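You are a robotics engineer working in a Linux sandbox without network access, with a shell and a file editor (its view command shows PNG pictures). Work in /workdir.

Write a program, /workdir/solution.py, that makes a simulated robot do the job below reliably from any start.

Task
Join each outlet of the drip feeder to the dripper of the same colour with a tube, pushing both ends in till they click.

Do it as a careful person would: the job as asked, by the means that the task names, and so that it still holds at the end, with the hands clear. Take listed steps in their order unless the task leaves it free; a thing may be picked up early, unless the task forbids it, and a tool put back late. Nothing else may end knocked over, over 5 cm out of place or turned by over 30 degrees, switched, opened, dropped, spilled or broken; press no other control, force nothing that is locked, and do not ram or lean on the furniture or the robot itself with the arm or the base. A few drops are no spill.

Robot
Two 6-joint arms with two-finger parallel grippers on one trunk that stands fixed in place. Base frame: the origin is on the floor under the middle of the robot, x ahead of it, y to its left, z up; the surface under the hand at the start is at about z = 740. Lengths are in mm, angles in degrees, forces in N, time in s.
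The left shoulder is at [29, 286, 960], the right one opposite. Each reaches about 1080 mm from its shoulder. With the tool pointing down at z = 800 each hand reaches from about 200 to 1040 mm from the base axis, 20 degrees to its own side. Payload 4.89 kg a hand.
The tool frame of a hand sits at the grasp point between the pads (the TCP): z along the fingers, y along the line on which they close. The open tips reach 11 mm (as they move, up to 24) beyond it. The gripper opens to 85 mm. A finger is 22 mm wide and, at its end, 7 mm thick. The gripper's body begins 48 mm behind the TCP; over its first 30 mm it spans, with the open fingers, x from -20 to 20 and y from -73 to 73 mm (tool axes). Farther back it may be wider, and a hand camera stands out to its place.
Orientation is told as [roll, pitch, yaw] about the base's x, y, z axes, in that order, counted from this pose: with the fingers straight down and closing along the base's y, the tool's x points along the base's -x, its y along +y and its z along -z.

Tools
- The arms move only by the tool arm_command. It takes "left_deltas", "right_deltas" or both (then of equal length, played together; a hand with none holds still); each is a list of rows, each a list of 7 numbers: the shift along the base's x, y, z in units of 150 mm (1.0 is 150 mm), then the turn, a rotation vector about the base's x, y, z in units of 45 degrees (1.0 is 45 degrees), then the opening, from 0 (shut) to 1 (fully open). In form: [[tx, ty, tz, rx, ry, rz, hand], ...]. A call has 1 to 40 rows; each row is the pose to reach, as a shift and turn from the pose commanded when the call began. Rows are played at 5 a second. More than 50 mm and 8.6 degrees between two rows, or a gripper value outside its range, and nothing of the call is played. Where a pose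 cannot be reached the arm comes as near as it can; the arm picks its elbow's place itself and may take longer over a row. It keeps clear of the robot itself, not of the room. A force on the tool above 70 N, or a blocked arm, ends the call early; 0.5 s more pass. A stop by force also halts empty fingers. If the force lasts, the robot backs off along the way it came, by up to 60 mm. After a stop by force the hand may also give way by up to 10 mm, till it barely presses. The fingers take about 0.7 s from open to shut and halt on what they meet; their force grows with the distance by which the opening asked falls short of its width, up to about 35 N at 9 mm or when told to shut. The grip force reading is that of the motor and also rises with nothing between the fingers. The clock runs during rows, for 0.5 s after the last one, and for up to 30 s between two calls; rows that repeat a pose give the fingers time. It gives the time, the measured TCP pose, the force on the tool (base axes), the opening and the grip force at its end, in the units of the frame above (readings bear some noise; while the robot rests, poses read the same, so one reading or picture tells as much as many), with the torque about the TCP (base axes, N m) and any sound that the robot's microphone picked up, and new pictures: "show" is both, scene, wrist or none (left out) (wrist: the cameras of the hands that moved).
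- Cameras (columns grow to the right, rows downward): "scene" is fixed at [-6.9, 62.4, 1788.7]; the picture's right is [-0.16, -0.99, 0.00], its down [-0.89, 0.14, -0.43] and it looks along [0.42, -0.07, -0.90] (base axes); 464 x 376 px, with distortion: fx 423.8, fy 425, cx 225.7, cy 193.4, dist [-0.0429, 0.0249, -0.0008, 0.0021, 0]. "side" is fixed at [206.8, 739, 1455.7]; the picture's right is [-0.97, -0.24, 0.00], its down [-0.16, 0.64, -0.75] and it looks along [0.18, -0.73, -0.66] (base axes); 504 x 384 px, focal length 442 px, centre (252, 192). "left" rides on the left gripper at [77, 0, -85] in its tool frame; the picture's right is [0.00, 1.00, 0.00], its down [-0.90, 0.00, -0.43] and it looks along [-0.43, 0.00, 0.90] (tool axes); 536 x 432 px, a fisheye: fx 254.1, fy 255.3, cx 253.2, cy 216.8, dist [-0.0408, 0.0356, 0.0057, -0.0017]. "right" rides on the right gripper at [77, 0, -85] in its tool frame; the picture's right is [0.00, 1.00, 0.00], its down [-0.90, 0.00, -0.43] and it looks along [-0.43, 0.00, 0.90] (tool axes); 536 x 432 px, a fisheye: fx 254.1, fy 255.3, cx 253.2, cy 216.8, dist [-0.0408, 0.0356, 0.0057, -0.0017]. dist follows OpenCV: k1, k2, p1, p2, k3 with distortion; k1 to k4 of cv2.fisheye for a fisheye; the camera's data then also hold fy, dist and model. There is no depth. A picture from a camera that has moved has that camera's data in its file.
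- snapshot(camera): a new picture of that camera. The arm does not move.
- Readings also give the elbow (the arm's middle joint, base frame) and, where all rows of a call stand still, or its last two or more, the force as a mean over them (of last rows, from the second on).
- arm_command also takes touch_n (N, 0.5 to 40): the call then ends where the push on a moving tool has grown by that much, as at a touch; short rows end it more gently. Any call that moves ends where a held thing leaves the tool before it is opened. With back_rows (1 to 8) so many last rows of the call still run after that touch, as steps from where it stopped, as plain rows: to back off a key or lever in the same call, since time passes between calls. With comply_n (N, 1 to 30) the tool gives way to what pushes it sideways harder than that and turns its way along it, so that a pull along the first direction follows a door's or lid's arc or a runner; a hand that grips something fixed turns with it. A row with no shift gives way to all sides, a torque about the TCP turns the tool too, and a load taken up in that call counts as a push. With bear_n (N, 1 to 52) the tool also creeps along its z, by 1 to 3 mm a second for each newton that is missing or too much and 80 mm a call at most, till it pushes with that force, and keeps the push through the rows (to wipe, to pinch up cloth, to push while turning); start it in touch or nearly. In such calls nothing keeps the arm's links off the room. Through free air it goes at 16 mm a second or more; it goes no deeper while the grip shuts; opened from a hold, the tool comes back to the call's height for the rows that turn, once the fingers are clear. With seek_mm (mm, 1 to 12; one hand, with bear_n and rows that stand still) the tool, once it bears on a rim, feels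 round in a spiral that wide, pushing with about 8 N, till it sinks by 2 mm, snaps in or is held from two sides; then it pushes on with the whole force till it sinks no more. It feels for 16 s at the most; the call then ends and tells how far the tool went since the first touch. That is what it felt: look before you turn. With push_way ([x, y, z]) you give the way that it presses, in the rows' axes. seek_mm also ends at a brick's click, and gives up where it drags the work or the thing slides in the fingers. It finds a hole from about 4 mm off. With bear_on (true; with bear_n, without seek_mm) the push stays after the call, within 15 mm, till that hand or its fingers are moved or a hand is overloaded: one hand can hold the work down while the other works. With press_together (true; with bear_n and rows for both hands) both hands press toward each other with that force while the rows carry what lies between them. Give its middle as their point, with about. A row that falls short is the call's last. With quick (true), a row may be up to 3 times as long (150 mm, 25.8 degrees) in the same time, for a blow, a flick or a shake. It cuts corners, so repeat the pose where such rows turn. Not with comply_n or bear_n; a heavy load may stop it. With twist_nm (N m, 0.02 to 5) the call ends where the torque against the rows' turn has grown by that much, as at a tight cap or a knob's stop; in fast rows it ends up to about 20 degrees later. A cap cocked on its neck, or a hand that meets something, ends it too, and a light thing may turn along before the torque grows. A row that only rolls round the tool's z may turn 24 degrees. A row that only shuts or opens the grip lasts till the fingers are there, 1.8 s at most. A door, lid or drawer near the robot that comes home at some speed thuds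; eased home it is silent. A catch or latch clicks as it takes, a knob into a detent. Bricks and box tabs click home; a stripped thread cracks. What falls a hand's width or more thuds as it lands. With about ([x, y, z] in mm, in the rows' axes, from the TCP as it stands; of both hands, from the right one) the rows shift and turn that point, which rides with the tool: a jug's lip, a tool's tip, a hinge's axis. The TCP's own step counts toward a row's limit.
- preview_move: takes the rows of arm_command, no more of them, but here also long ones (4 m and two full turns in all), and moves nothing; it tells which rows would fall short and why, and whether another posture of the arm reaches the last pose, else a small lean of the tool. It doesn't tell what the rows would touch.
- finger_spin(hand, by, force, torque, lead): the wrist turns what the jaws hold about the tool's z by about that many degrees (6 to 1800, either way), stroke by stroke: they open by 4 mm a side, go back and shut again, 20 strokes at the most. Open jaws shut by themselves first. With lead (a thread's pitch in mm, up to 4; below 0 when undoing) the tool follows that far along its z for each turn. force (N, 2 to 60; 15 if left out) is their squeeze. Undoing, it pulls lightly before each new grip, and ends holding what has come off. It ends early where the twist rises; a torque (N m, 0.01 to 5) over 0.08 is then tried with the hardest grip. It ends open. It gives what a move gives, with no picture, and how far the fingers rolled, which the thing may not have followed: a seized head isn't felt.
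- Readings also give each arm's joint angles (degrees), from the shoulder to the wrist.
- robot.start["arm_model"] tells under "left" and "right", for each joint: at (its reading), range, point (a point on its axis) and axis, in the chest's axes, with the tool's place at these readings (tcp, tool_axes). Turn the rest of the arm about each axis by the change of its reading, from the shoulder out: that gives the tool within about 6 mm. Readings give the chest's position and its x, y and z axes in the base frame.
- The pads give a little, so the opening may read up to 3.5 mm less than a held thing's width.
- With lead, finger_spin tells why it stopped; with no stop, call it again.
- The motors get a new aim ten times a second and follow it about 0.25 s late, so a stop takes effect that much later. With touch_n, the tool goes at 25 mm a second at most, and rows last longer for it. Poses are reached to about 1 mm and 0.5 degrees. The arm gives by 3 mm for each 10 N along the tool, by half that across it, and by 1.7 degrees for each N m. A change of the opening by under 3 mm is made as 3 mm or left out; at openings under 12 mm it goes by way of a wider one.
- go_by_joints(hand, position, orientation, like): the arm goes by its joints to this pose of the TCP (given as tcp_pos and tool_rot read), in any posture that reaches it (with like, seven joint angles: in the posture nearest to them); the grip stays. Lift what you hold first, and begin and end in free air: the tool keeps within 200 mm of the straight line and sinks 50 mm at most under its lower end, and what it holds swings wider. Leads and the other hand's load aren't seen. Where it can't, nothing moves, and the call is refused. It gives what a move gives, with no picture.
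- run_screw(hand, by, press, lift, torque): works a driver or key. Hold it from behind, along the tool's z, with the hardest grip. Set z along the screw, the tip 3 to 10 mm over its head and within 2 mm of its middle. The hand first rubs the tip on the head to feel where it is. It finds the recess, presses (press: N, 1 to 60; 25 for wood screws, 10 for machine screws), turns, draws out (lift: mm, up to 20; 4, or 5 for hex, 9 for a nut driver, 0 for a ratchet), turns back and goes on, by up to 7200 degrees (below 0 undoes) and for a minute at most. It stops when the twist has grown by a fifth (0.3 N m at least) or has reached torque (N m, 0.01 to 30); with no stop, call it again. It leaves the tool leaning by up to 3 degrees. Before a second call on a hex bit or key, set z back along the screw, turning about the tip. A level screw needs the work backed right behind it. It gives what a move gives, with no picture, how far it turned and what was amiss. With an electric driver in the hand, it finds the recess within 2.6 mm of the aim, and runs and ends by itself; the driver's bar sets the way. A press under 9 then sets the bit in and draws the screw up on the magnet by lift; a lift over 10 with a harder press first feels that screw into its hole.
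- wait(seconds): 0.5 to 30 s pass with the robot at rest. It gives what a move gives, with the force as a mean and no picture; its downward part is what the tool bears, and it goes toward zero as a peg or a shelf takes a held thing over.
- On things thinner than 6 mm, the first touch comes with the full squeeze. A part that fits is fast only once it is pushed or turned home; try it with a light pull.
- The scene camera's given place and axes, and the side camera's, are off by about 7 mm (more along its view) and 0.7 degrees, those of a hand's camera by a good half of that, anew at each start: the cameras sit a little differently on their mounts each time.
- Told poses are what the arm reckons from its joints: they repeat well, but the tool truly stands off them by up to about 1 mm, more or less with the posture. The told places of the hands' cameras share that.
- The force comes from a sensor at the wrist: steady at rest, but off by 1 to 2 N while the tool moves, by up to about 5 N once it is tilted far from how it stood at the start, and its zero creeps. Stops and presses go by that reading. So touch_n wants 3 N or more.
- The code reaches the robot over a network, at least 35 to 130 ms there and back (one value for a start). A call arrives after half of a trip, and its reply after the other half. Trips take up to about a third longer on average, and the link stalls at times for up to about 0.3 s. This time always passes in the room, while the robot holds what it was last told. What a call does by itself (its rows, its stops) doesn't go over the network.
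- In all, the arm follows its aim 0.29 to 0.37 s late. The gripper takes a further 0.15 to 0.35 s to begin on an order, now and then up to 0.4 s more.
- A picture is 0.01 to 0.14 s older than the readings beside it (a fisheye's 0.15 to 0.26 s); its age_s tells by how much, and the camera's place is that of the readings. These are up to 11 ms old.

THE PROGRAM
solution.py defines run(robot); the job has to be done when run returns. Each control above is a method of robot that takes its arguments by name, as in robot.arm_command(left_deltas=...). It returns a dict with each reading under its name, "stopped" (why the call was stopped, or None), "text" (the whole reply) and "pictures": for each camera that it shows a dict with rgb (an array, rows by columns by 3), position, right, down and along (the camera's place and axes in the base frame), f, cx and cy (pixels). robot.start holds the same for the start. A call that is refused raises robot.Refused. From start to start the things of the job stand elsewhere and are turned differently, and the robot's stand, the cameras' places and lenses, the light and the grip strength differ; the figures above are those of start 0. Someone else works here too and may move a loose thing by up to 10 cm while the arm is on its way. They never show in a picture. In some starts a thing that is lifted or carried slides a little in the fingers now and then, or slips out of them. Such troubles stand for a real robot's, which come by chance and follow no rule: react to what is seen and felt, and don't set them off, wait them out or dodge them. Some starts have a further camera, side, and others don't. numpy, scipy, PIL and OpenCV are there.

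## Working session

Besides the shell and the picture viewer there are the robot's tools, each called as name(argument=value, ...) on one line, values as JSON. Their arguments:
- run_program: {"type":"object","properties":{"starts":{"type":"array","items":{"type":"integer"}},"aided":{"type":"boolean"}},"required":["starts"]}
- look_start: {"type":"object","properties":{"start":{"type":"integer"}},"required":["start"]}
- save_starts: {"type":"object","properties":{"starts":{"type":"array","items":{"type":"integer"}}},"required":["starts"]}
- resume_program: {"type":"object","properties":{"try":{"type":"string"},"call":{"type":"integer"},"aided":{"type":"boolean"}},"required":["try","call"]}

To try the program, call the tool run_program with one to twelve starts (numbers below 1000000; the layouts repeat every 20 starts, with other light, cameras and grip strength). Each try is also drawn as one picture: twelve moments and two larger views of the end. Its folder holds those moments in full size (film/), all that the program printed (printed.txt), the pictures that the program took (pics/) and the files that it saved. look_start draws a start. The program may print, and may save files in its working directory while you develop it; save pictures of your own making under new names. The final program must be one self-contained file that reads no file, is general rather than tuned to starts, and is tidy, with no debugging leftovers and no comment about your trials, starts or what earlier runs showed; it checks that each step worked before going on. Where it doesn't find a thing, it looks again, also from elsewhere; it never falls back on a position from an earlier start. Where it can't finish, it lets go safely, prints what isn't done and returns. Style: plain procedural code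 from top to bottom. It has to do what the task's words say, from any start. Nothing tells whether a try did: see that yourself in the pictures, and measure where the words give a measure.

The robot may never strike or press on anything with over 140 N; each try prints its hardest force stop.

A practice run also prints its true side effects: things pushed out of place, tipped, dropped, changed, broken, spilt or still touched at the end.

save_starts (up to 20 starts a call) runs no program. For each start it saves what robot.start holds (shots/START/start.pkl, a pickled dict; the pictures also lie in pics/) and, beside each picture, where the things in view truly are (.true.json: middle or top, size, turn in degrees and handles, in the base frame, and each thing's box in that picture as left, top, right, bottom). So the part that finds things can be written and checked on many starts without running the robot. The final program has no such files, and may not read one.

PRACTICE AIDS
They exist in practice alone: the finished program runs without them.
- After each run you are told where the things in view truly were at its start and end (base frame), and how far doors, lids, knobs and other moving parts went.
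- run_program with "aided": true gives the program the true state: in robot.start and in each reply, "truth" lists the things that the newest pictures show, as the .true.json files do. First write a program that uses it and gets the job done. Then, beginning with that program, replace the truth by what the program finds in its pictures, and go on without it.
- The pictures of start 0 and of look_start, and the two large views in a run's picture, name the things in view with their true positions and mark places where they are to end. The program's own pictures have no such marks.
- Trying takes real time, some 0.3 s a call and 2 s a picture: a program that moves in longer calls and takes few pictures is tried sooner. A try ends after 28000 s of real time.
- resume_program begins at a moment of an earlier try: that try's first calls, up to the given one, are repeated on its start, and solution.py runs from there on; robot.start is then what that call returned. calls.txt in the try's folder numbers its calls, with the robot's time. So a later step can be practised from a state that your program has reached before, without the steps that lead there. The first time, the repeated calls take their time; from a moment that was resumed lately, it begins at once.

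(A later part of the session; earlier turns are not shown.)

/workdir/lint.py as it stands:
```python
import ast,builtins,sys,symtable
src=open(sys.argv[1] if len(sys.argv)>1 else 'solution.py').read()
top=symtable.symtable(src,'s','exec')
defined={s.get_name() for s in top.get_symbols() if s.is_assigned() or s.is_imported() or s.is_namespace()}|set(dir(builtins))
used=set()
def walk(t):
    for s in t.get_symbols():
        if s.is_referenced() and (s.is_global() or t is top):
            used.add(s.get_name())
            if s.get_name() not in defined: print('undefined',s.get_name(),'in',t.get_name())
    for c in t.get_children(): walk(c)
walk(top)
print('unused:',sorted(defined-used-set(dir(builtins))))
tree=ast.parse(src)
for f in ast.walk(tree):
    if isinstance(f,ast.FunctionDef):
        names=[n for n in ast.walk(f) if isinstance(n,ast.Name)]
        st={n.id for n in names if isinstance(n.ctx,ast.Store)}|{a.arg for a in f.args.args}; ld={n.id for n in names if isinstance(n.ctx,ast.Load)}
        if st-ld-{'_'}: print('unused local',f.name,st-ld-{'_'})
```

run_program(starts=[500,521,545,567,593,615,638,659,47117,58204,730016,918283])

```text
start 500: the program ran to its end; ended at 799 s after 614 calls; force stops 0; side effects: none; picture: runs/045_start500/film.png
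truly, at the start (base frame, mm): drip tube middle [371.0, 227.0, 752.0]; tube end middle [346.0, 352.0, 755.0], turned 42.0 degrees; tube end middle [390.0, 353.0, 755.0], turned 33.0 degrees; drip tube middle [377.0, -57.0, 752.0]; tube end middle [353.0, 67.0, 755.0], turned 42.0 degrees; tube end middle [396.0, 68.0, 755.0], turned 33.0 degrees; drip tube middle [383.0, -342.0, 752.0]; tube end middle [359.0, -218.0, 755.0], turned 42.0 degrees; tube end middle [403.0, -217.0, 755.0], turned 33.0 degrees; drip tube middle [459.0, 229.0, 752.0]; tube end middle [434.0, 354.0, 755.0], turned 42.0 degrees; tube end middle [478.0, 355.0, 755.0], turned 33.0 degrees; drip tube middle [465.0, -55.0, 752.0]; tube end middle [440.0, 69.0, 755.0], turned 42.0 degrees; tube end middle [484.0, 70.0, 755.0], turned 33.0 degrees; drip tube middle [471.0, -340.0, 752.0]
truly, at the end (base frame, mm): drip tube middle [524.0, -211.0, 852.0]; tube end middle [583.0, -383.0, 839.0], turned -180.0 degrees; tube end middle [537.0, -39.0, 791.0], turned 98.0 degrees; drip tube middle [462.0, 131.0, 840.0]; tube end middle [570.0, 186.0, 839.0], turned -118.0 degrees; tube end middle [535.0, 41.0, 791.0], turned 104.0 degrees; drip tube middle [495.0, -168.0, 819.0]; tube end middle [580.0, -224.0, 839.0], turned 159.0 degrees; tube end middle [538.0, -79.0, 791.0], turned 69.0 degrees; drip tube middle [464.0, 183.0, 851.0]; tube end middle [569.0, 266.0, 839.0], turned -135.0 degrees; tube end middle [534.0, 81.0, 791.0], turned 129.0 degrees; drip tube middle [507.0, 178.0, 828.0]; tube end middle [567.0, 346.0, 839.0], turned -124.0 degrees; tube end middle [536.0, 1.0, 791.0], turned 83.0 degrees; drip tube middle [511.0, -226.0, 810.0]
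Each outlet is joined to the dripper of its colour.

start 521: the program ran to its end; ended at 746 s after 604 calls; force stops 0; side effects: none; picture: runs/045_start521/film.png
truly, at the start (base frame, mm): drip tube middle [413.0, 166.0, 752.0]; tube end middle [400.0, 292.0, 755.0], turned 37.0 degrees; tube end middle [443.0, 289.0, 755.0], turned 28.0 degrees; drip tube middle [394.0, -118.0, 752.0]; tube end middle [381.0, 8.0, 755.0], turned 37.0 degrees; tube end middle [425.0, 5.0, 755.0], turned 28.0 degrees; drip tube middle [375.0, -403.0, 752.0]; tube end middle [362.0, -277.0, 755.0], turned 37.0 degrees; tube end middle [406.0, -280.0, 755.0], turned 28.0 degrees; drip tube middle [501.0, 160.0, 752.0]; tube end middle [487.0, 286.0, 755.0], turned 37.0 degrees; tube end middle [531.0, 283.0, 755.0], turned 28.0 degrees; drip tube middle [482.0, -124.0, 752.0]; tube end middle [469.0, 2.0, 755.0], turned 37.0 degrees; tube end middle [512.0, -1.0, 755.0], turned 28.0 degrees; drip tube middle [463.0, -409.0, 752.0]
truly, at the end (base frame, mm): drip tube middle [530.0, -286.0, 850.0]; tube end middle [571.0, -462.0, 839.0], turned 167.0 degrees; tube end middle [555.0, -115.0, 791.0], turned 164.0 degrees; drip tube middle [497.0, 63.0, 836.0]; tube end middle [608.0, 107.0, 839.0], turned -120.0 degrees; tube end middle [561.0, -35.0, 791.0], turned 133.0 degrees; drip tube middle [509.0, -238.0, 816.0]; tube end middle [581.0, -302.0, 839.0], turned 152.0 degrees; tube end middle [552.0, -155.0, 791.0], turned 86.0 degrees; drip tube middle [502.0, 114.0, 850.0]; tube end middle [613.0, 186.0, 839.0], turned -141.0 degrees; tube end middle [563.0, 5.0, 791.0], turned 140.0 degrees; drip tube middle [543.0, 104.0, 827.0]; tube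 end middle [619.0, 266.0, 839.0], turned -124.0 degrees; tube end middle [558.0, -74.0, 791.0], turned 78.0 degrees; drip tube middle [508.0, -300.0, 810.0]
Each outlet is joined to the dripper of its colour.

start 545: the program ran to its end; ended at 744 s after 591 calls; force stops 0; side effects: none; picture: runs/045_start545/film.png
truly, at the start (base frame, mm): drip tube middle [385.0, 174.0, 752.0]; tube end middle [355.0, 297.0, 755.0], turned 44.0 degrees; tube end middle [399.0, 300.0, 755.0], turned 36.0 degrees; drip tube middle [404.0, -111.0, 752.0]; tube end middle [374.0, 12.0, 755.0], turned 44.0 degrees; tube end middle [418.0, 15.0, 755.0], turned 36.0 degrees; drip tube middle [423.0, -395.0, 752.0]; tube end middle [393.0, -272.0, 755.0], turned 44.0 degrees; tube end middle [437.0, -269.0, 755.0], turned 36.0 degrees; drip tube middle [473.0, 179.0, 752.0]; tube end middle [443.0, 303.0, 755.0], turned 44.0 degrees; tube end middle [487.0, 305.0, 755.0], turned 36.0 degrees; drip tube middle [492.0, -105.0, 752.0]; tube end middle [462.0, 18.0, 755.0], turned 44.0 degrees; tube end middle [505.0, 21.0, 755.0], turned 36.0 degrees; drip tube middle [510.0, -389.0, 752.0]
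truly, at the end (base frame, mm): drip tube middle [557.0, -259.0, 852.0]; tube end middle [623.0, -428.0, 839.0], turned -175.0 degrees; tube end middle [563.0, -87.0, 791.0], turned 154.0 degrees; drip tube middle [481.0, 81.0, 839.0]; tube end middle [586.0, 141.0, 839.0], turned -119.0 degrees; tube end middle [558.0, -6.0, 791.0], turned 142.0 degrees; drip tube middle [526.0, -216.0, 820.0]; tube end middle [613.0, -268.0, 839.0], turned 156.0 degrees; tube end middle [566.0, -126.0, 791.0], turned 89.0 degrees; drip tube middle [481.0, 133.0, 850.0]; tube end middle [581.0, 221.0, 839.0], turned -127.0 degrees; tube end middle [555.0, 34.0, 791.0], turned 154.0 degrees; drip tube middle [522.0, 129.0, 828.0]; tube end middle [576.0, 300.0, 839.0], turned -122.0 degrees; tube end middle [560.0, -46.0, 791.0], turned 87.0 degrees; drip tube middle [543.0, -275.0, 810.0]
Each outlet is joined to the dripper of its colour.

start 567: the program ran to its end; ended at 721 s after 592 calls; force stops 0; side effects: none; picture: runs/045_start567/film.png
truly, at the start (base frame, mm): drip tube middle [397.0, 214.0, 752.0]; tube end middle [380.0, 339.0, 755.0], turned 39.0 degrees; tube end middle [423.0, 338.0, 755.0], turned 30.0 degrees; drip tube middle [388.0, -71.0, 752.0]; tube end middle [370.0, 54.0, 755.0], turned 39.0 degrees; tube end middle [414.0, 53.0, 755.0], turned 30.0 degrees; drip tube middle [378.0, -356.0, 752.0]; tube end middle [360.0, -230.0, 755.0], turned 39.0 degrees; tube end middle [404.0, -232.0, 755.0], turned 30.0 degrees; drip tube middle [485.0, 211.0, 752.0]; tube end middle [467.0, 336.0, 755.0], turned 39.0 degrees; tube end middle [511.0, 335.0, 755.0], turned 30.0 degrees; drip tube middle [475.0, -74.0, 752.0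]; tube end middle [458.0, 52.0, 755.0], turned 39.0 degrees; tube end middle [502.0, 50.0, 755.0], turned 30.0 degrees; drip tube middle [466.0, -359.0, 752.0]
truly, at the end (base frame, mm): drip tube middle [526.0, -233.0, 852.0]; tube end middle [575.0, -408.0, 839.0], turned 179.0 degrees; tube end middle [548.0, -62.0, 791.0], turned 148.0 degrees; drip tube middle [484.0, 113.0, 837.0]; tube end middle [594.0, 161.0, 839.0], turned -120.0 degrees; tube end middle [551.0, 18.0, 791.0], turned -152.0 degrees; drip tube middle [499.0, -187.0, 820.0]; tube end middle [580.0, -248.0, 839.0], turned 149.0 degrees; tube end middle [547.0, -102.0, 791.0], turned 84.0 degrees; drip tube middle [487.0, 165.0, 848.0]; tube end middle [596.0, 241.0, 839.0], turned -137.0 degrees; tube end middle [552.0, 58.0, 791.0], turned -121.0 degrees; drip tube middle [530.0, 156.0, 827.0]; tube end middle [599.0, 320.0, 839.0], turned -124.0 degrees; tube end middle [549.0, -21.0, 791.0], turned 81.0 degrees; drip tube middle [512.0, -248.0, 810.0]
Each outlet is joined to the dripper of its colour.

start 593: the program ran to its end; ended at 762 s after 600 calls; force stops 0; side effects: none; picture: runs/045_start593/film.png
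truly, at the start (base frame, mm): drip tube middle [433.0, 168.0, 752.0]; tube end middle [405.0, 291.0, 755.0], turned 44.0 degrees; tube end middle [449.0, 294.0, 755.0], turned 35.0 degrees; drip tube middle [449.0, -117.0, 752.0]; tube end middle [421.0, 6.0, 755.0], turned 44.0 degrees; tube end middle [465.0, 9.0, 755.0], turned 35.0 degrees; drip tube middle [465.0, -401.0, 752.0]; tube end middle [437.0, -278.0, 755.0], turned 44.0 degrees; tube end middle [481.0, -276.0, 755.0], turned 35.0 degrees; drip tube middle [521.0, 173.0, 752.0]; tube end middle [493.0, 296.0, 755.0], turned 44.0 degrees; tube end middle [536.0, 298.0, 755.0], turned 35.0 degrees; drip tube middle [537.0, -112.0, 752.0]; tube end middle [509.0, 11.0, 755.0], turned 44.0 degrees; tube end middle [552.0, 14.0, 755.0], turned 35.0 degrees; drip tube middle [553.0, -396.0, 752.0]
truly, at the end (base frame, mm): drip tube middle [600.0, -269.0, 831.0]; tube end middle [666.0, -436.0, 839.0], turned 176.0 degrees; tube end middle [609.0, -94.0, 791.0], turned 94.0 degrees; drip tube middle [528.0, 75.0, 838.0]; tube end middle [634.0, 133.0, 839.0], turned -119.0 degrees; tube end middle [604.0, -14.0, 791.0], turned 102.0 degrees; drip tube middle [568.0, -223.0, 829.0]; tube end middle [657.0, -277.0, 839.0], turned 156.0 degrees; tube end middle [611.0, -134.0, 791.0], turned 107.0 degrees; drip tube middle [527.0, 126.0, 848.0]; tube end middle [629.0, 212.0, 840.0], turned -134.0 degrees; tube end middle [602.0, 26.0, 791.0], turned 109.0 degrees; drip tube middle [570.0, 123.0, 826.0]; tube end middle [625.0, 292.0, 839.0], turned -124.0 degrees; tube end middle [606.0, -53.0, 791.0], turned 86.0 degrees; drip tube middle [593.0, -279.0, 811.0]
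Each outlet is joined to the dripper of its colour.

start 615: the program ran to its end; ended at 773 s after 610 calls; force stops 0; side effects: none; picture: runs/045_start615/film.png
truly, at the start (base frame, mm): drip tube middle [371.0, 165.0, 752.0]; tube end middle [350.0, 290.0, 755.0], turned 40.0 degrees; tube end middle [394.0, 289.0, 755.0], turned 32.0 degrees; drip tube middle [368.0, -120.0, 752.0]; tube end middle [348.0, 5.0, 755.0], turned 40.0 degrees; tube end middle [392.0, 4.0, 755.0], turned 32.0 degrees; drip tube middle [366.0, -405.0, 752.0]; tube end middle [345.0, -280.0, 755.0], turned 40.0 degrees; tube end middle [389.0, -281.0, 755.0], turned 32.0 degrees; drip tube middle [459.0, 164.0, 752.0]; tube end middle [438.0, 289.0, 755.0], turned 40.0 degrees; tube end middle [482.0, 289.0, 755.0], turned 32.0 degrees; drip tube middle [456.0, -121.0, 752.0]; tube end middle [436.0, 4.0, 755.0], turned 40.0 degrees; tube end middle [480.0, 4.0, 755.0], turned 32.0 degrees; drip tube middle [454.0, -406.0, 752.0]
truly, at the end (base frame, mm): drip tube middle [509.0, -282.0, 832.0]; tube end middle [564.0, -453.0, 839.0], turned 173.0 degrees; tube end middle [529.0, -108.0, 791.0], turned 89.0 degrees; drip tube middle [459.0, 65.0, 841.0]; tube end middle [569.0, 117.0, 839.0], turned -119.0 degrees; tube end middle [529.0, -27.0, 791.0], turned 118.0 degrees; drip tube middle [477.0, -234.0, 829.0]; tube end middle [566.0, -293.0, 839.0], turned 158.0 degrees; tube end middle [529.0, -147.0, 791.0], turned 135.0 degrees; drip tube middle [464.0, 117.0, 852.0]; tube end middle [570.0, 197.0, 839.0], turned -136.0 degrees; tube end middle [530.0, 13.0, 791.0], turned 106.0 degrees; drip tube middle [504.0, 111.0, 828.0]; tube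 end middle [571.0, 276.0, 839.0], turned -125.0 degrees; tube end middle [529.0, -66.0, 791.0], turned 82.0 degrees; drip tube middle [500.0, -292.0, 810.0]
Each outlet is joined to the dripper of its colour.

start 638: the program ran to its end; ended at 755 s after 603 calls; force stops 0; side effects: none; picture: runs/045_start638/film.png
truly, at the start (base frame, mm): drip tube middle [389.0, 207.0, 752.0]; tube end middle [368.0, 332.0, 755.0], turned 40.0 degrees; tube end middle [412.0, 332.0, 755.0], turned 32.0 degrees; drip tube middle [388.0, -78.0, 752.0]; tube end middle [367.0, 47.0, 755.0], turned 40.0 degrees; tube end middle [411.0, 47.0, 755.0], turned 32.0 degrees; drip tube middle [386.0, -363.0, 752.0]; tube end middle [365.0, -238.0, 755.0], turned 40.0 degrees; tube end middle [409.0, -238.0, 755.0], turned 32.0 degrees; drip tube middle [477.0, 206.0, 752.0]; tube end middle [456.0, 331.0, 755.0], turned 40.0 degrees; tube end middle [500.0, 331.0, 755.0], turned 32.0 degrees; drip tube middle [476.0, -79.0, 752.0]; tube end middle [455.0, 46.0, 755.0], turned 40.0 degrees; tube end middle [499.0, 46.0, 755.0], turned 32.0 degrees; drip tube middle [474.0, -364.0, 752.0]
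truly, at the end (base frame, mm): drip tube middle [523.0, -239.0, 835.0]; tube end middle [585.0, -410.0, 839.0], turned 167.0 degrees; tube end middle [548.0, -66.0, 791.0], turned 106.0 degrees; drip tube middle [479.0, 107.0, 840.0]; tube end middle [588.0, 160.0, 839.0], turned -119.0 degrees; tube end middle [549.0, 15.0, 791.0], turned 102.0 degrees; drip tube middle [532.0, -190.0, 821.0]; tube end middle [585.0, -250.0, 839.0], turned 155.0 degrees; tube end middle [548.0, -105.0, 791.0], turned 86.0 degrees; drip tube middle [482.0, 160.0, 850.0]; tube end middle [588.0, 240.0, 839.0], turned -135.0 degrees; tube end middle [549.0, 55.0, 791.0], turned 152.0 degrees; drip tube middle [525.0, 154.0, 827.0]; tube end middle [589.0, 320.0, 839.0], turned -123.0 degrees; tube end middle [548.0, -24.0, 791.0], turned 82.0 degrees; drip tube middle [515.0, -251.0, 810.0]
Each outlet is joined to the dripper of its colour.

start 659: the program ran to its end; ended at 730 s after 586 calls; force stops 0; side effects: none; picture: runs/045_start659/film.png
truly, at the start (base frame, mm): drip tube middle [302.0, 237.0, 752.0]; tube end middle [276.0, 361.0, 755.0], turned 43.0 degrees; tube end middle [320.0, 362.0, 755.0], turned 34.0 degrees; drip tube middle [313.0, -48.0, 752.0]; tube end middle [286.0, 76.0, 755.0], turned 43.0 degrees; tube end middle [330.0, 78.0, 755.0], turned 34.0 degrees; drip tube middle [323.0, -333.0, 752.0]; tube end middle [297.0, -209.0, 755.0], turned 43.0 degrees; tube end middle [341.0, -207.0, 755.0], turned 34.0 degrees; drip tube middle [390.0, 240.0, 752.0]; tube end middle [364.0, 364.0, 755.0], turned 43.0 degrees; tube end middle [408.0, 366.0, 755.0], turned 34.0 degrees; drip tube middle [401.0, -45.0, 752.0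]; tube end middle [374.0, 79.0, 755.0], turned 43.0 degrees; tube end middle [418.0, 81.0, 755.0], turned 34.0 degrees; drip tube middle [411.0, -330.0, 752.0]
truly, at the end (base frame, mm): drip tube middle [458.0, -201.0, 846.0]; tube end middle [523.0, -371.0, 839.0], turned -173.0 degrees; tube end middle [472.0, -28.0, 791.0], turned -89.0 degrees; drip tube middle [395.0, 141.0, 839.0]; tube end middle [502.0, 198.0, 839.0], turned -118.0 degrees; tube end middle [469.0, 52.0, 791.0], turned 114.0 degrees; drip tube middle [432.0, -158.0, 817.0]; tube end middle [517.0, -212.0, 839.0], turned 156.0 degrees; tube end middle [474.0, -68.0, 791.0], turned 85.0 degrees; drip tube middle [397.0, 194.0, 850.0]; tube end middle [499.0, 278.0, 839.0], turned -128.0 degrees; tube end middle [468.0, 92.0, 791.0], turned 124.0 degrees; drip tube middle [438.0, 189.0, 828.0]; tube end middle [496.0, 358.0, 839.0], turned -123.0 degrees; tube end middle [471.0, 13.0, 791.0], turned 85.0 degrees; drip tube middle [450.0, -214.0, 810.0]
Each outlet is joined to the dripper of its colour.

start 47117: the program ran to its end; ended at 744 s after 583 calls; force stops 0; side effects: none; picture: runs/045_start47117/film.png
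truly, at the start (base frame, mm): drip tube middle [280.0, 180.0, 752.0]; tube end middle [257.0, 304.0, 755.0], turned 41.0 degrees; tube end middle [301.0, 305.0, 755.0], turned 33.0 degrees; drip tube middle [283.0, -105.0, 752.0]; tube end middle [260.0, 19.0, 755.0], turned 41.0 degrees; tube end middle [304.0, 20.0, 755.0], turned 33.0 degrees; drip tube middle [286.0, -390.0, 752.0]; tube end middle [263.0, -266.0, 755.0], turned 41.0 degrees; tube end middle [307.0, -265.0, 755.0], turned 33.0 degrees; drip tube middle [368.0, 181.0, 752.0]; tube end middle [345.0, 305.0, 755.0], turned 41.0 degrees; tube end middle [389.0, 306.0, 755.0], turned 33.0 degrees; drip tube middle [371.0, -104.0, 752.0]; tube end middle [348.0, 20.0, 755.0], turned 41.0 degrees; tube end middle [392.0, 21.0, 755.0], turned 33.0 degrees; drip tube middle [374.0, -389.0, 752.0]
truly, at the end (base frame, mm): drip tube middle [430.0, -261.0, 849.0]; tube end middle [486.0, -433.0, 839.0], turned -173.0 degrees; tube end middle [443.0, -89.0, 791.0], turned 111.0 degrees; drip tube middle [370.0, 82.0, 839.0]; tube end middle [479.0, 136.0, 839.0], turned -119.0 degrees; tube end middle [442.0, -9.0, 791.0], turned 103.0 degrees; drip tube middle [407.0, -216.0, 816.0]; tube end middle [484.0, -274.0, 839.0], turned 155.0 degrees; tube end middle [444.0, -129.0, 791.0], turned 85.0 degrees; drip tube middle [372.0, 134.0, 850.0]; tube end middle [478.0, 216.0, 839.0], turned -135.0 degrees; tube end middle [442.0, 31.0, 791.0], turned 105.0 degrees; drip tube middle [415.0, 129.0, 827.0]; tube end middle [477.0, 296.0, 839.0], turned -124.0 degrees; tube end middle [442.0, -48.0, 791.0], turned 83.0 degrees; drip tube middle [409.0, -278.0, 810.0]
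Each outlet is joined to the dripper of its colour.

start 58204: the program ran to its end; ended at 771 s after 598 calls; force stops 0; side effects: none; picture: runs/045_start58204/film.png
truly, at the start (base frame, mm): drip tube middle [299.0, 209.0, 752.0]; tube end middle [270.0, 332.0, 755.0], turned 44.0 degrees; tube end middle [314.0, 335.0, 755.0], turned 35.0 degrees; drip tube middle [316.0, -75.0, 752.0]; tube end middle [287.0, 48.0, 755.0], turned 44.0 degrees; tube end middle [331.0, 51.0, 755.0], turned 35.0 degrees; drip tube middle [332.0, -360.0, 752.0]; tube end middle [303.0, -237.0, 755.0], turned 44.0 degrees; tube end middle [347.0, -234.0, 755.0], turned 35.0 degrees; drip tube middle [387.0, 214.0, 752.0]; tube end middle [358.0, 338.0, 755.0], turned 44.0 degrees; tube end middle [402.0, 340.0, 755.0], turned 35.0 degrees; drip tube middle [403.0, -70.0, 752.0]; tube end middle [374.0, 53.0, 755.0], turned 44.0 degrees; tube end middle [418.0, 56.0, 755.0], turned 35.0 degrees; drip tube middle [420.0, -355.0, 752.0]
truly, at the end (base frame, mm): drip tube middle [465.0, -227.0, 830.0]; tube end middle [533.0, -394.0, 839.0], turned 176.0 degrees; tube end middle [475.0, -52.0, 791.0], turned 103.0 degrees; drip tube middle [395.0, 117.0, 837.0]; tube end middle [500.0, 175.0, 839.0], turned -117.0 degrees; tube end middle [470.0, 28.0, 791.0], turned 132.0 degrees; drip tube middle [439.0, -181.0, 832.0]; tube end middle [524.0, -234.0, 839.0], turned 156.0 degrees; tube end middle [477.0, -92.0, 791.0], turned 103.0 degrees; drip tube middle [394.0, 169.0, 847.0]; tube end middle [495.0, 255.0, 839.0], turned -127.0 degrees; tube end middle [468.0, 68.0, 791.0], turned -138.0 degrees; drip tube middle [437.0, 165.0, 826.0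]; tube end middle [491.0, 334.0, 839.0], turned -122.0 degrees; tube end middle [472.0, -11.0, 791.0], turned 85.0 degrees; drip tube middle [459.0, -237.0, 811.0]
Each outlet is joined to the dripper of its colour.

start 730016: the program ran to its end; ended at 759 s after 603 calls; force stops 0; side effects: none; picture: runs/045_start730016/film.png
truly, at the start (base frame, mm): drip tube middle [279.0, 166.0, 752.0]; tube end middle [256.0, 291.0, 755.0], turned 41.0 degrees; tube end middle [300.0, 291.0, 755.0], turned 32.0 degrees; drip tube middle [280.0, -119.0, 752.0]; tube end middle [258.0, 6.0, 755.0], turned 41.0 degrees; tube end middle [302.0, 6.0, 755.0], turned 32.0 degrees; drip tube middle [281.0, -404.0, 752.0]; tube end middle [259.0, -279.0, 755.0], turned 41.0 degrees; tube end middle [303.0, -279.0, 755.0], turned 32.0 degrees; drip tube middle [367.0, 167.0, 752.0]; tube end middle [344.0, 291.0, 755.0], turned 41.0 degrees; tube end middle [388.0, 292.0, 755.0], turned 32.0 degrees; drip tube middle [368.0, -118.0, 752.0]; tube end middle [346.0, 6.0, 755.0], turned 41.0 degrees; tube end middle [390.0, 7.0, 755.0], turned 32.0 degrees; drip tube middle [369.0, -403.0, 752.0]
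truly, at the end (base frame, mm): drip tube middle [424.0, -280.0, 831.0]; tube end middle [480.0, -449.0, 839.0], turned 177.0 degrees; tube end middle [440.0, -104.0, 791.0], turned 81.0 degrees; drip tube middle [369.0, 67.0, 840.0]; tube end middle [478.0, 121.0, 839.0], turned -118.0 degrees; tube end middle [440.0, -24.0, 791.0], turned 107.0 degrees; drip tube middle [393.0, -232.0, 825.0]; tube end middle [479.0, -289.0, 839.0], turned 148.0 degrees; tube end middle [440.0, -144.0, 791.0], turned 112.0 degrees; drip tube middle [371.0, 120.0, 851.0]; tube end middle [477.0, 201.0, 839.0], turned -137.0 degrees; tube end middle [439.0, 16.0, 791.0], turned 126.0 degrees; drip tube middle [414.0, 115.0, 827.0]; tube end middle [477.0, 281.0, 839.0], turned -123.0 degrees; tube end middle [440.0, -63.0, 791.0], turned 83.0 degrees; drip tube middle [418.0, -287.0, 811.0]
Each outlet is joined to the dripper of its colour.

start 918283: the program ran to its end; ended at 744 s after 594 calls; force stops 0; side effects: none; picture: runs/045_start918283/film.png
truly, at the start (base frame, mm): drip tube middle [274.0, 190.0, 752.0]; tube end middle [253.0, 315.0, 755.0], turned 40.0 degrees; tube end middle [297.0, 314.0, 755.0], turned 32.0 degrees; drip tube middle [272.0, -95.0, 752.0]; tube end middle [251.0, 30.0, 755.0], turned 40.0 degrees; tube end middle [295.0, 29.0, 755.0], turned 32.0 degrees; drip tube middle [270.0, -380.0, 752.0]; tube end middle [249.0, -255.0, 755.0], turned 40.0 degrees; tube end middle [293.0, -256.0, 755.0], turned 32.0 degrees; drip tube middle [362.0, 189.0, 752.0]; tube end middle [341.0, 314.0, 755.0], turned 40.0 degrees; tube end middle [385.0, 313.0, 755.0], turned 32.0 degrees; drip tube middle [360.0, -96.0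, 752.0]; tube end middle [339.0, 29.0, 755.0], turned 40.0 degrees; tube end middle [383.0, 28.0, 755.0], turned 32.0 degrees; drip tube middle [358.0, -381.0, 752.0]
truly, at the end (base frame, mm): drip tube middle [415.0, -259.0, 828.0]; tube end middle [468.0, -428.0, 839.0], turned -169.0 degrees; tube end middle [432.0, -83.0, 791.0], turned -39.0 degrees; drip tube middle [364.0, 90.0, 839.0]; tube end middle [473.0, 142.0, 839.0], turned -117.0 degrees; tube end middle [433.0, -2.0, 791.0], turned 140.0 degrees; drip tube middle [383.0, -210.0, 823.0]; tube end middle [469.0, -268.0, 839.0], turned 150.0 degrees; tube end middle [432.0, -122.0, 791.0], turned 115.0 degrees; drip tube middle [366.0, 143.0, 849.0]; tube end middle [473.0, 222.0, 839.0], turned -140.0 degrees; tube end middle [434.0, 38.0, 791.0], turned 101.0 degrees; drip tube middle [409.0, 136.0, 827.0]; tube end middle [474.0, 302.0, 839.0], turned -122.0 degrees; tube end middle [433.0, -42.0, 791.0], turned 82.0 degrees; drip tube middle [411.0, -263.0, 812.0]
Each outlet is joined to the dripper of its colour.
```

```bash
cd /workdir && python3 - <<'E'
import glob,cv2,numpy as np
ims=[]
for r in sorted(glob.glob('runs/045_*')):
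    P=sorted(glob.glob(r+'/pics/*.png'))[-4:-2]
    L,R=(cv2.rotate(cv2.imread(p)[:260],cv2.ROTATE_180) for p in P)
    row=np.hstack([L[:,130:536],R[:,10:430]])
    cv2.putText(row,r[9:],(5,20),0,.6,(0,0,255),2); ims.append(row)
cv2.imwrite('v/ends.png',np.vstack([np.hstack(ims[i:i+2]) for i in range(0,12,2)]))
E
cat runs/045_*/printed.txt | sort | uniq -c; cmp solution.py runs/045_start500/solution.py && echo "solution.py is the file just run"; python3 lint.py; grep -n "^import\|^from" solution.py
```

```text
     12 Each outlet is joined to the dripper of its colour.
solution.py is the file just run
unused: ['run']
7:from itertools import islice, product
8:from types import SimpleNamespace
10:import cv2
11:import numpy as np
12:from numpy.lib.stride_tricks import sliding_window_view
13:from scipy.optimize import least_squares, linear_sum_assignment
14:from scipy.spatial.transform import Rotation
```

View /workdir/v/ends.png

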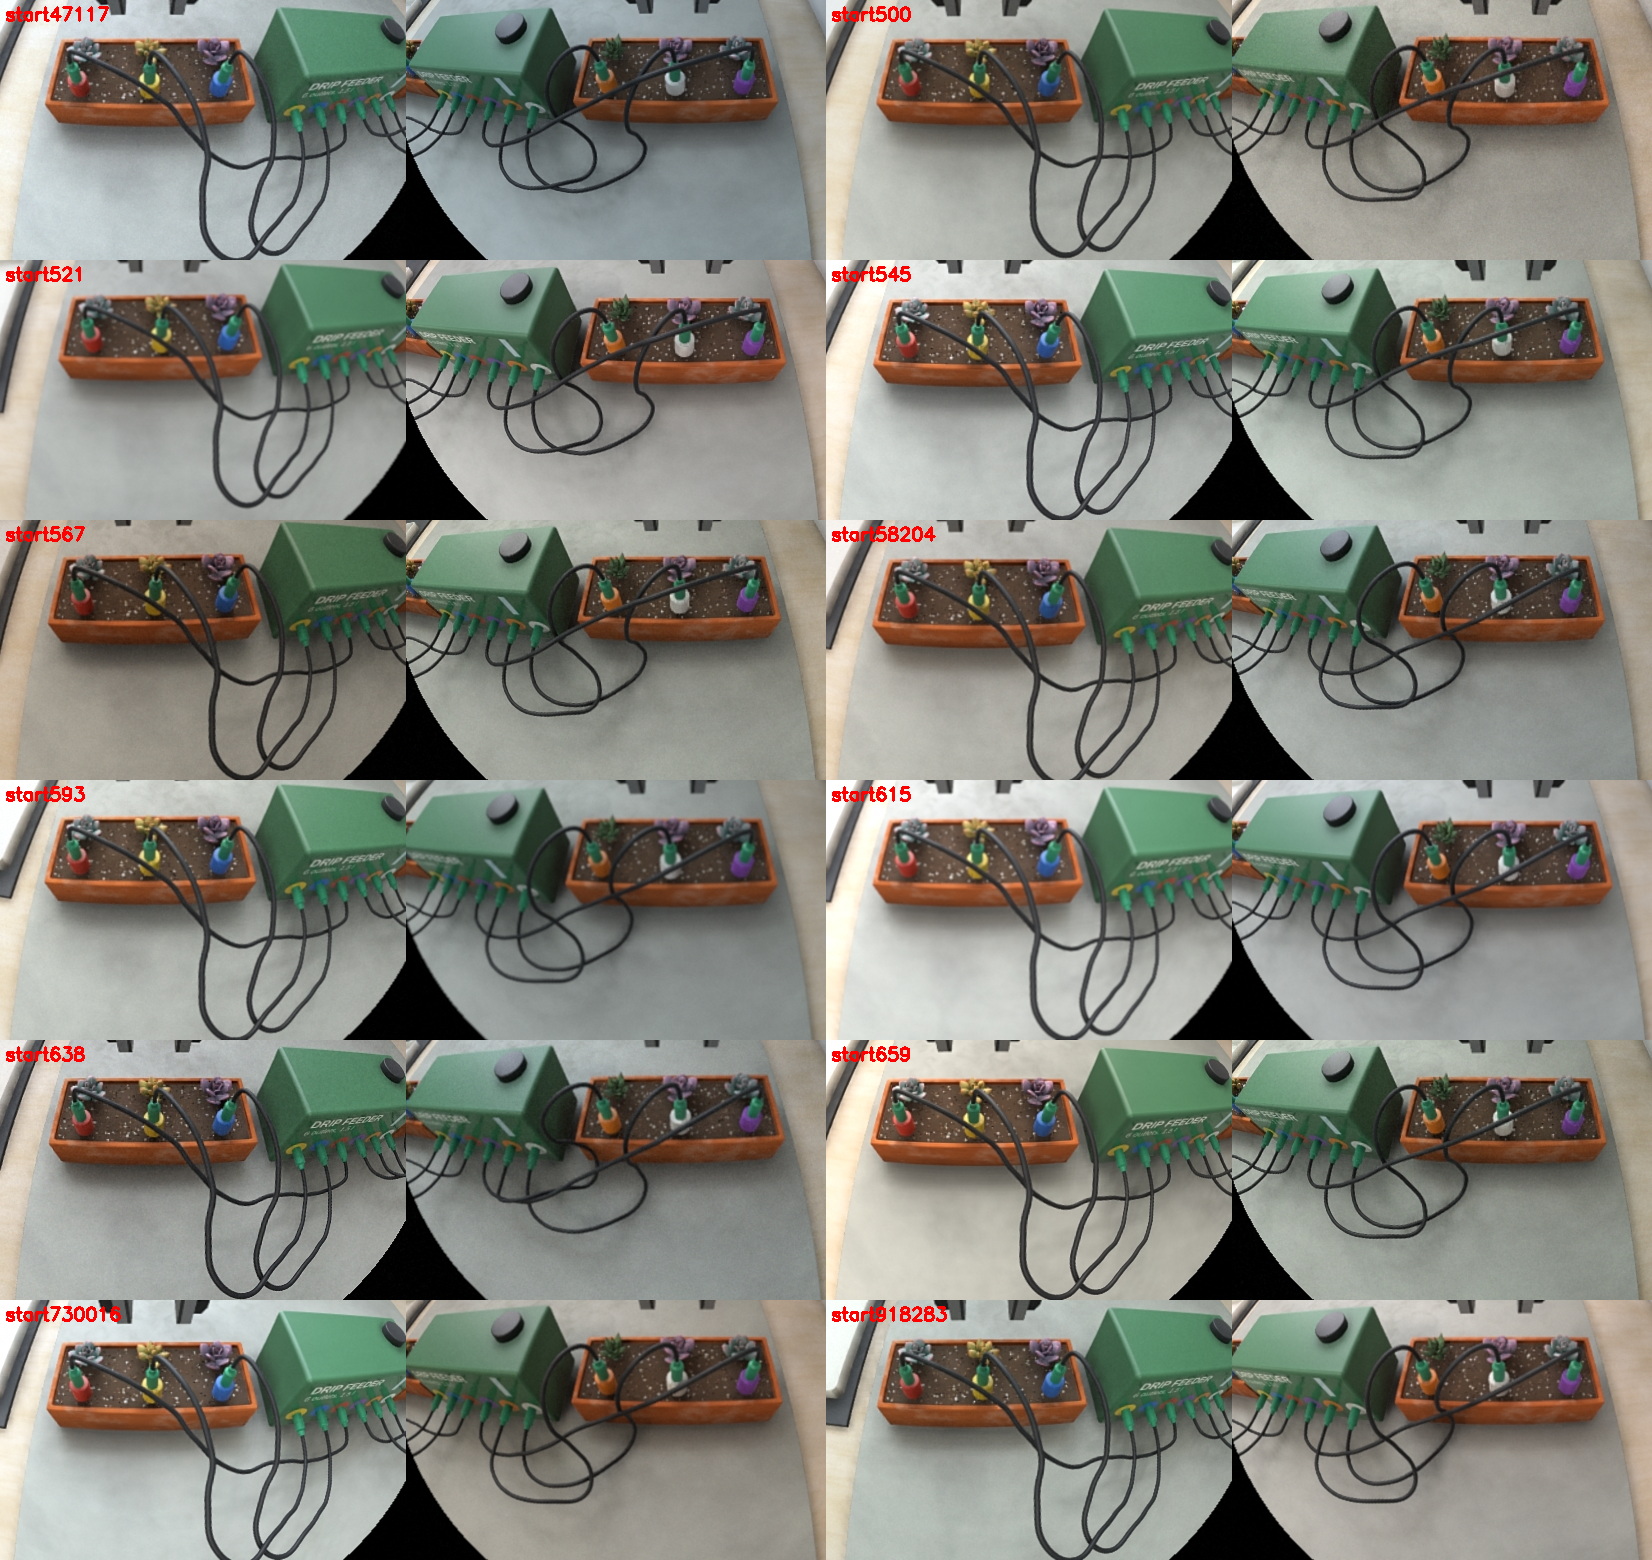

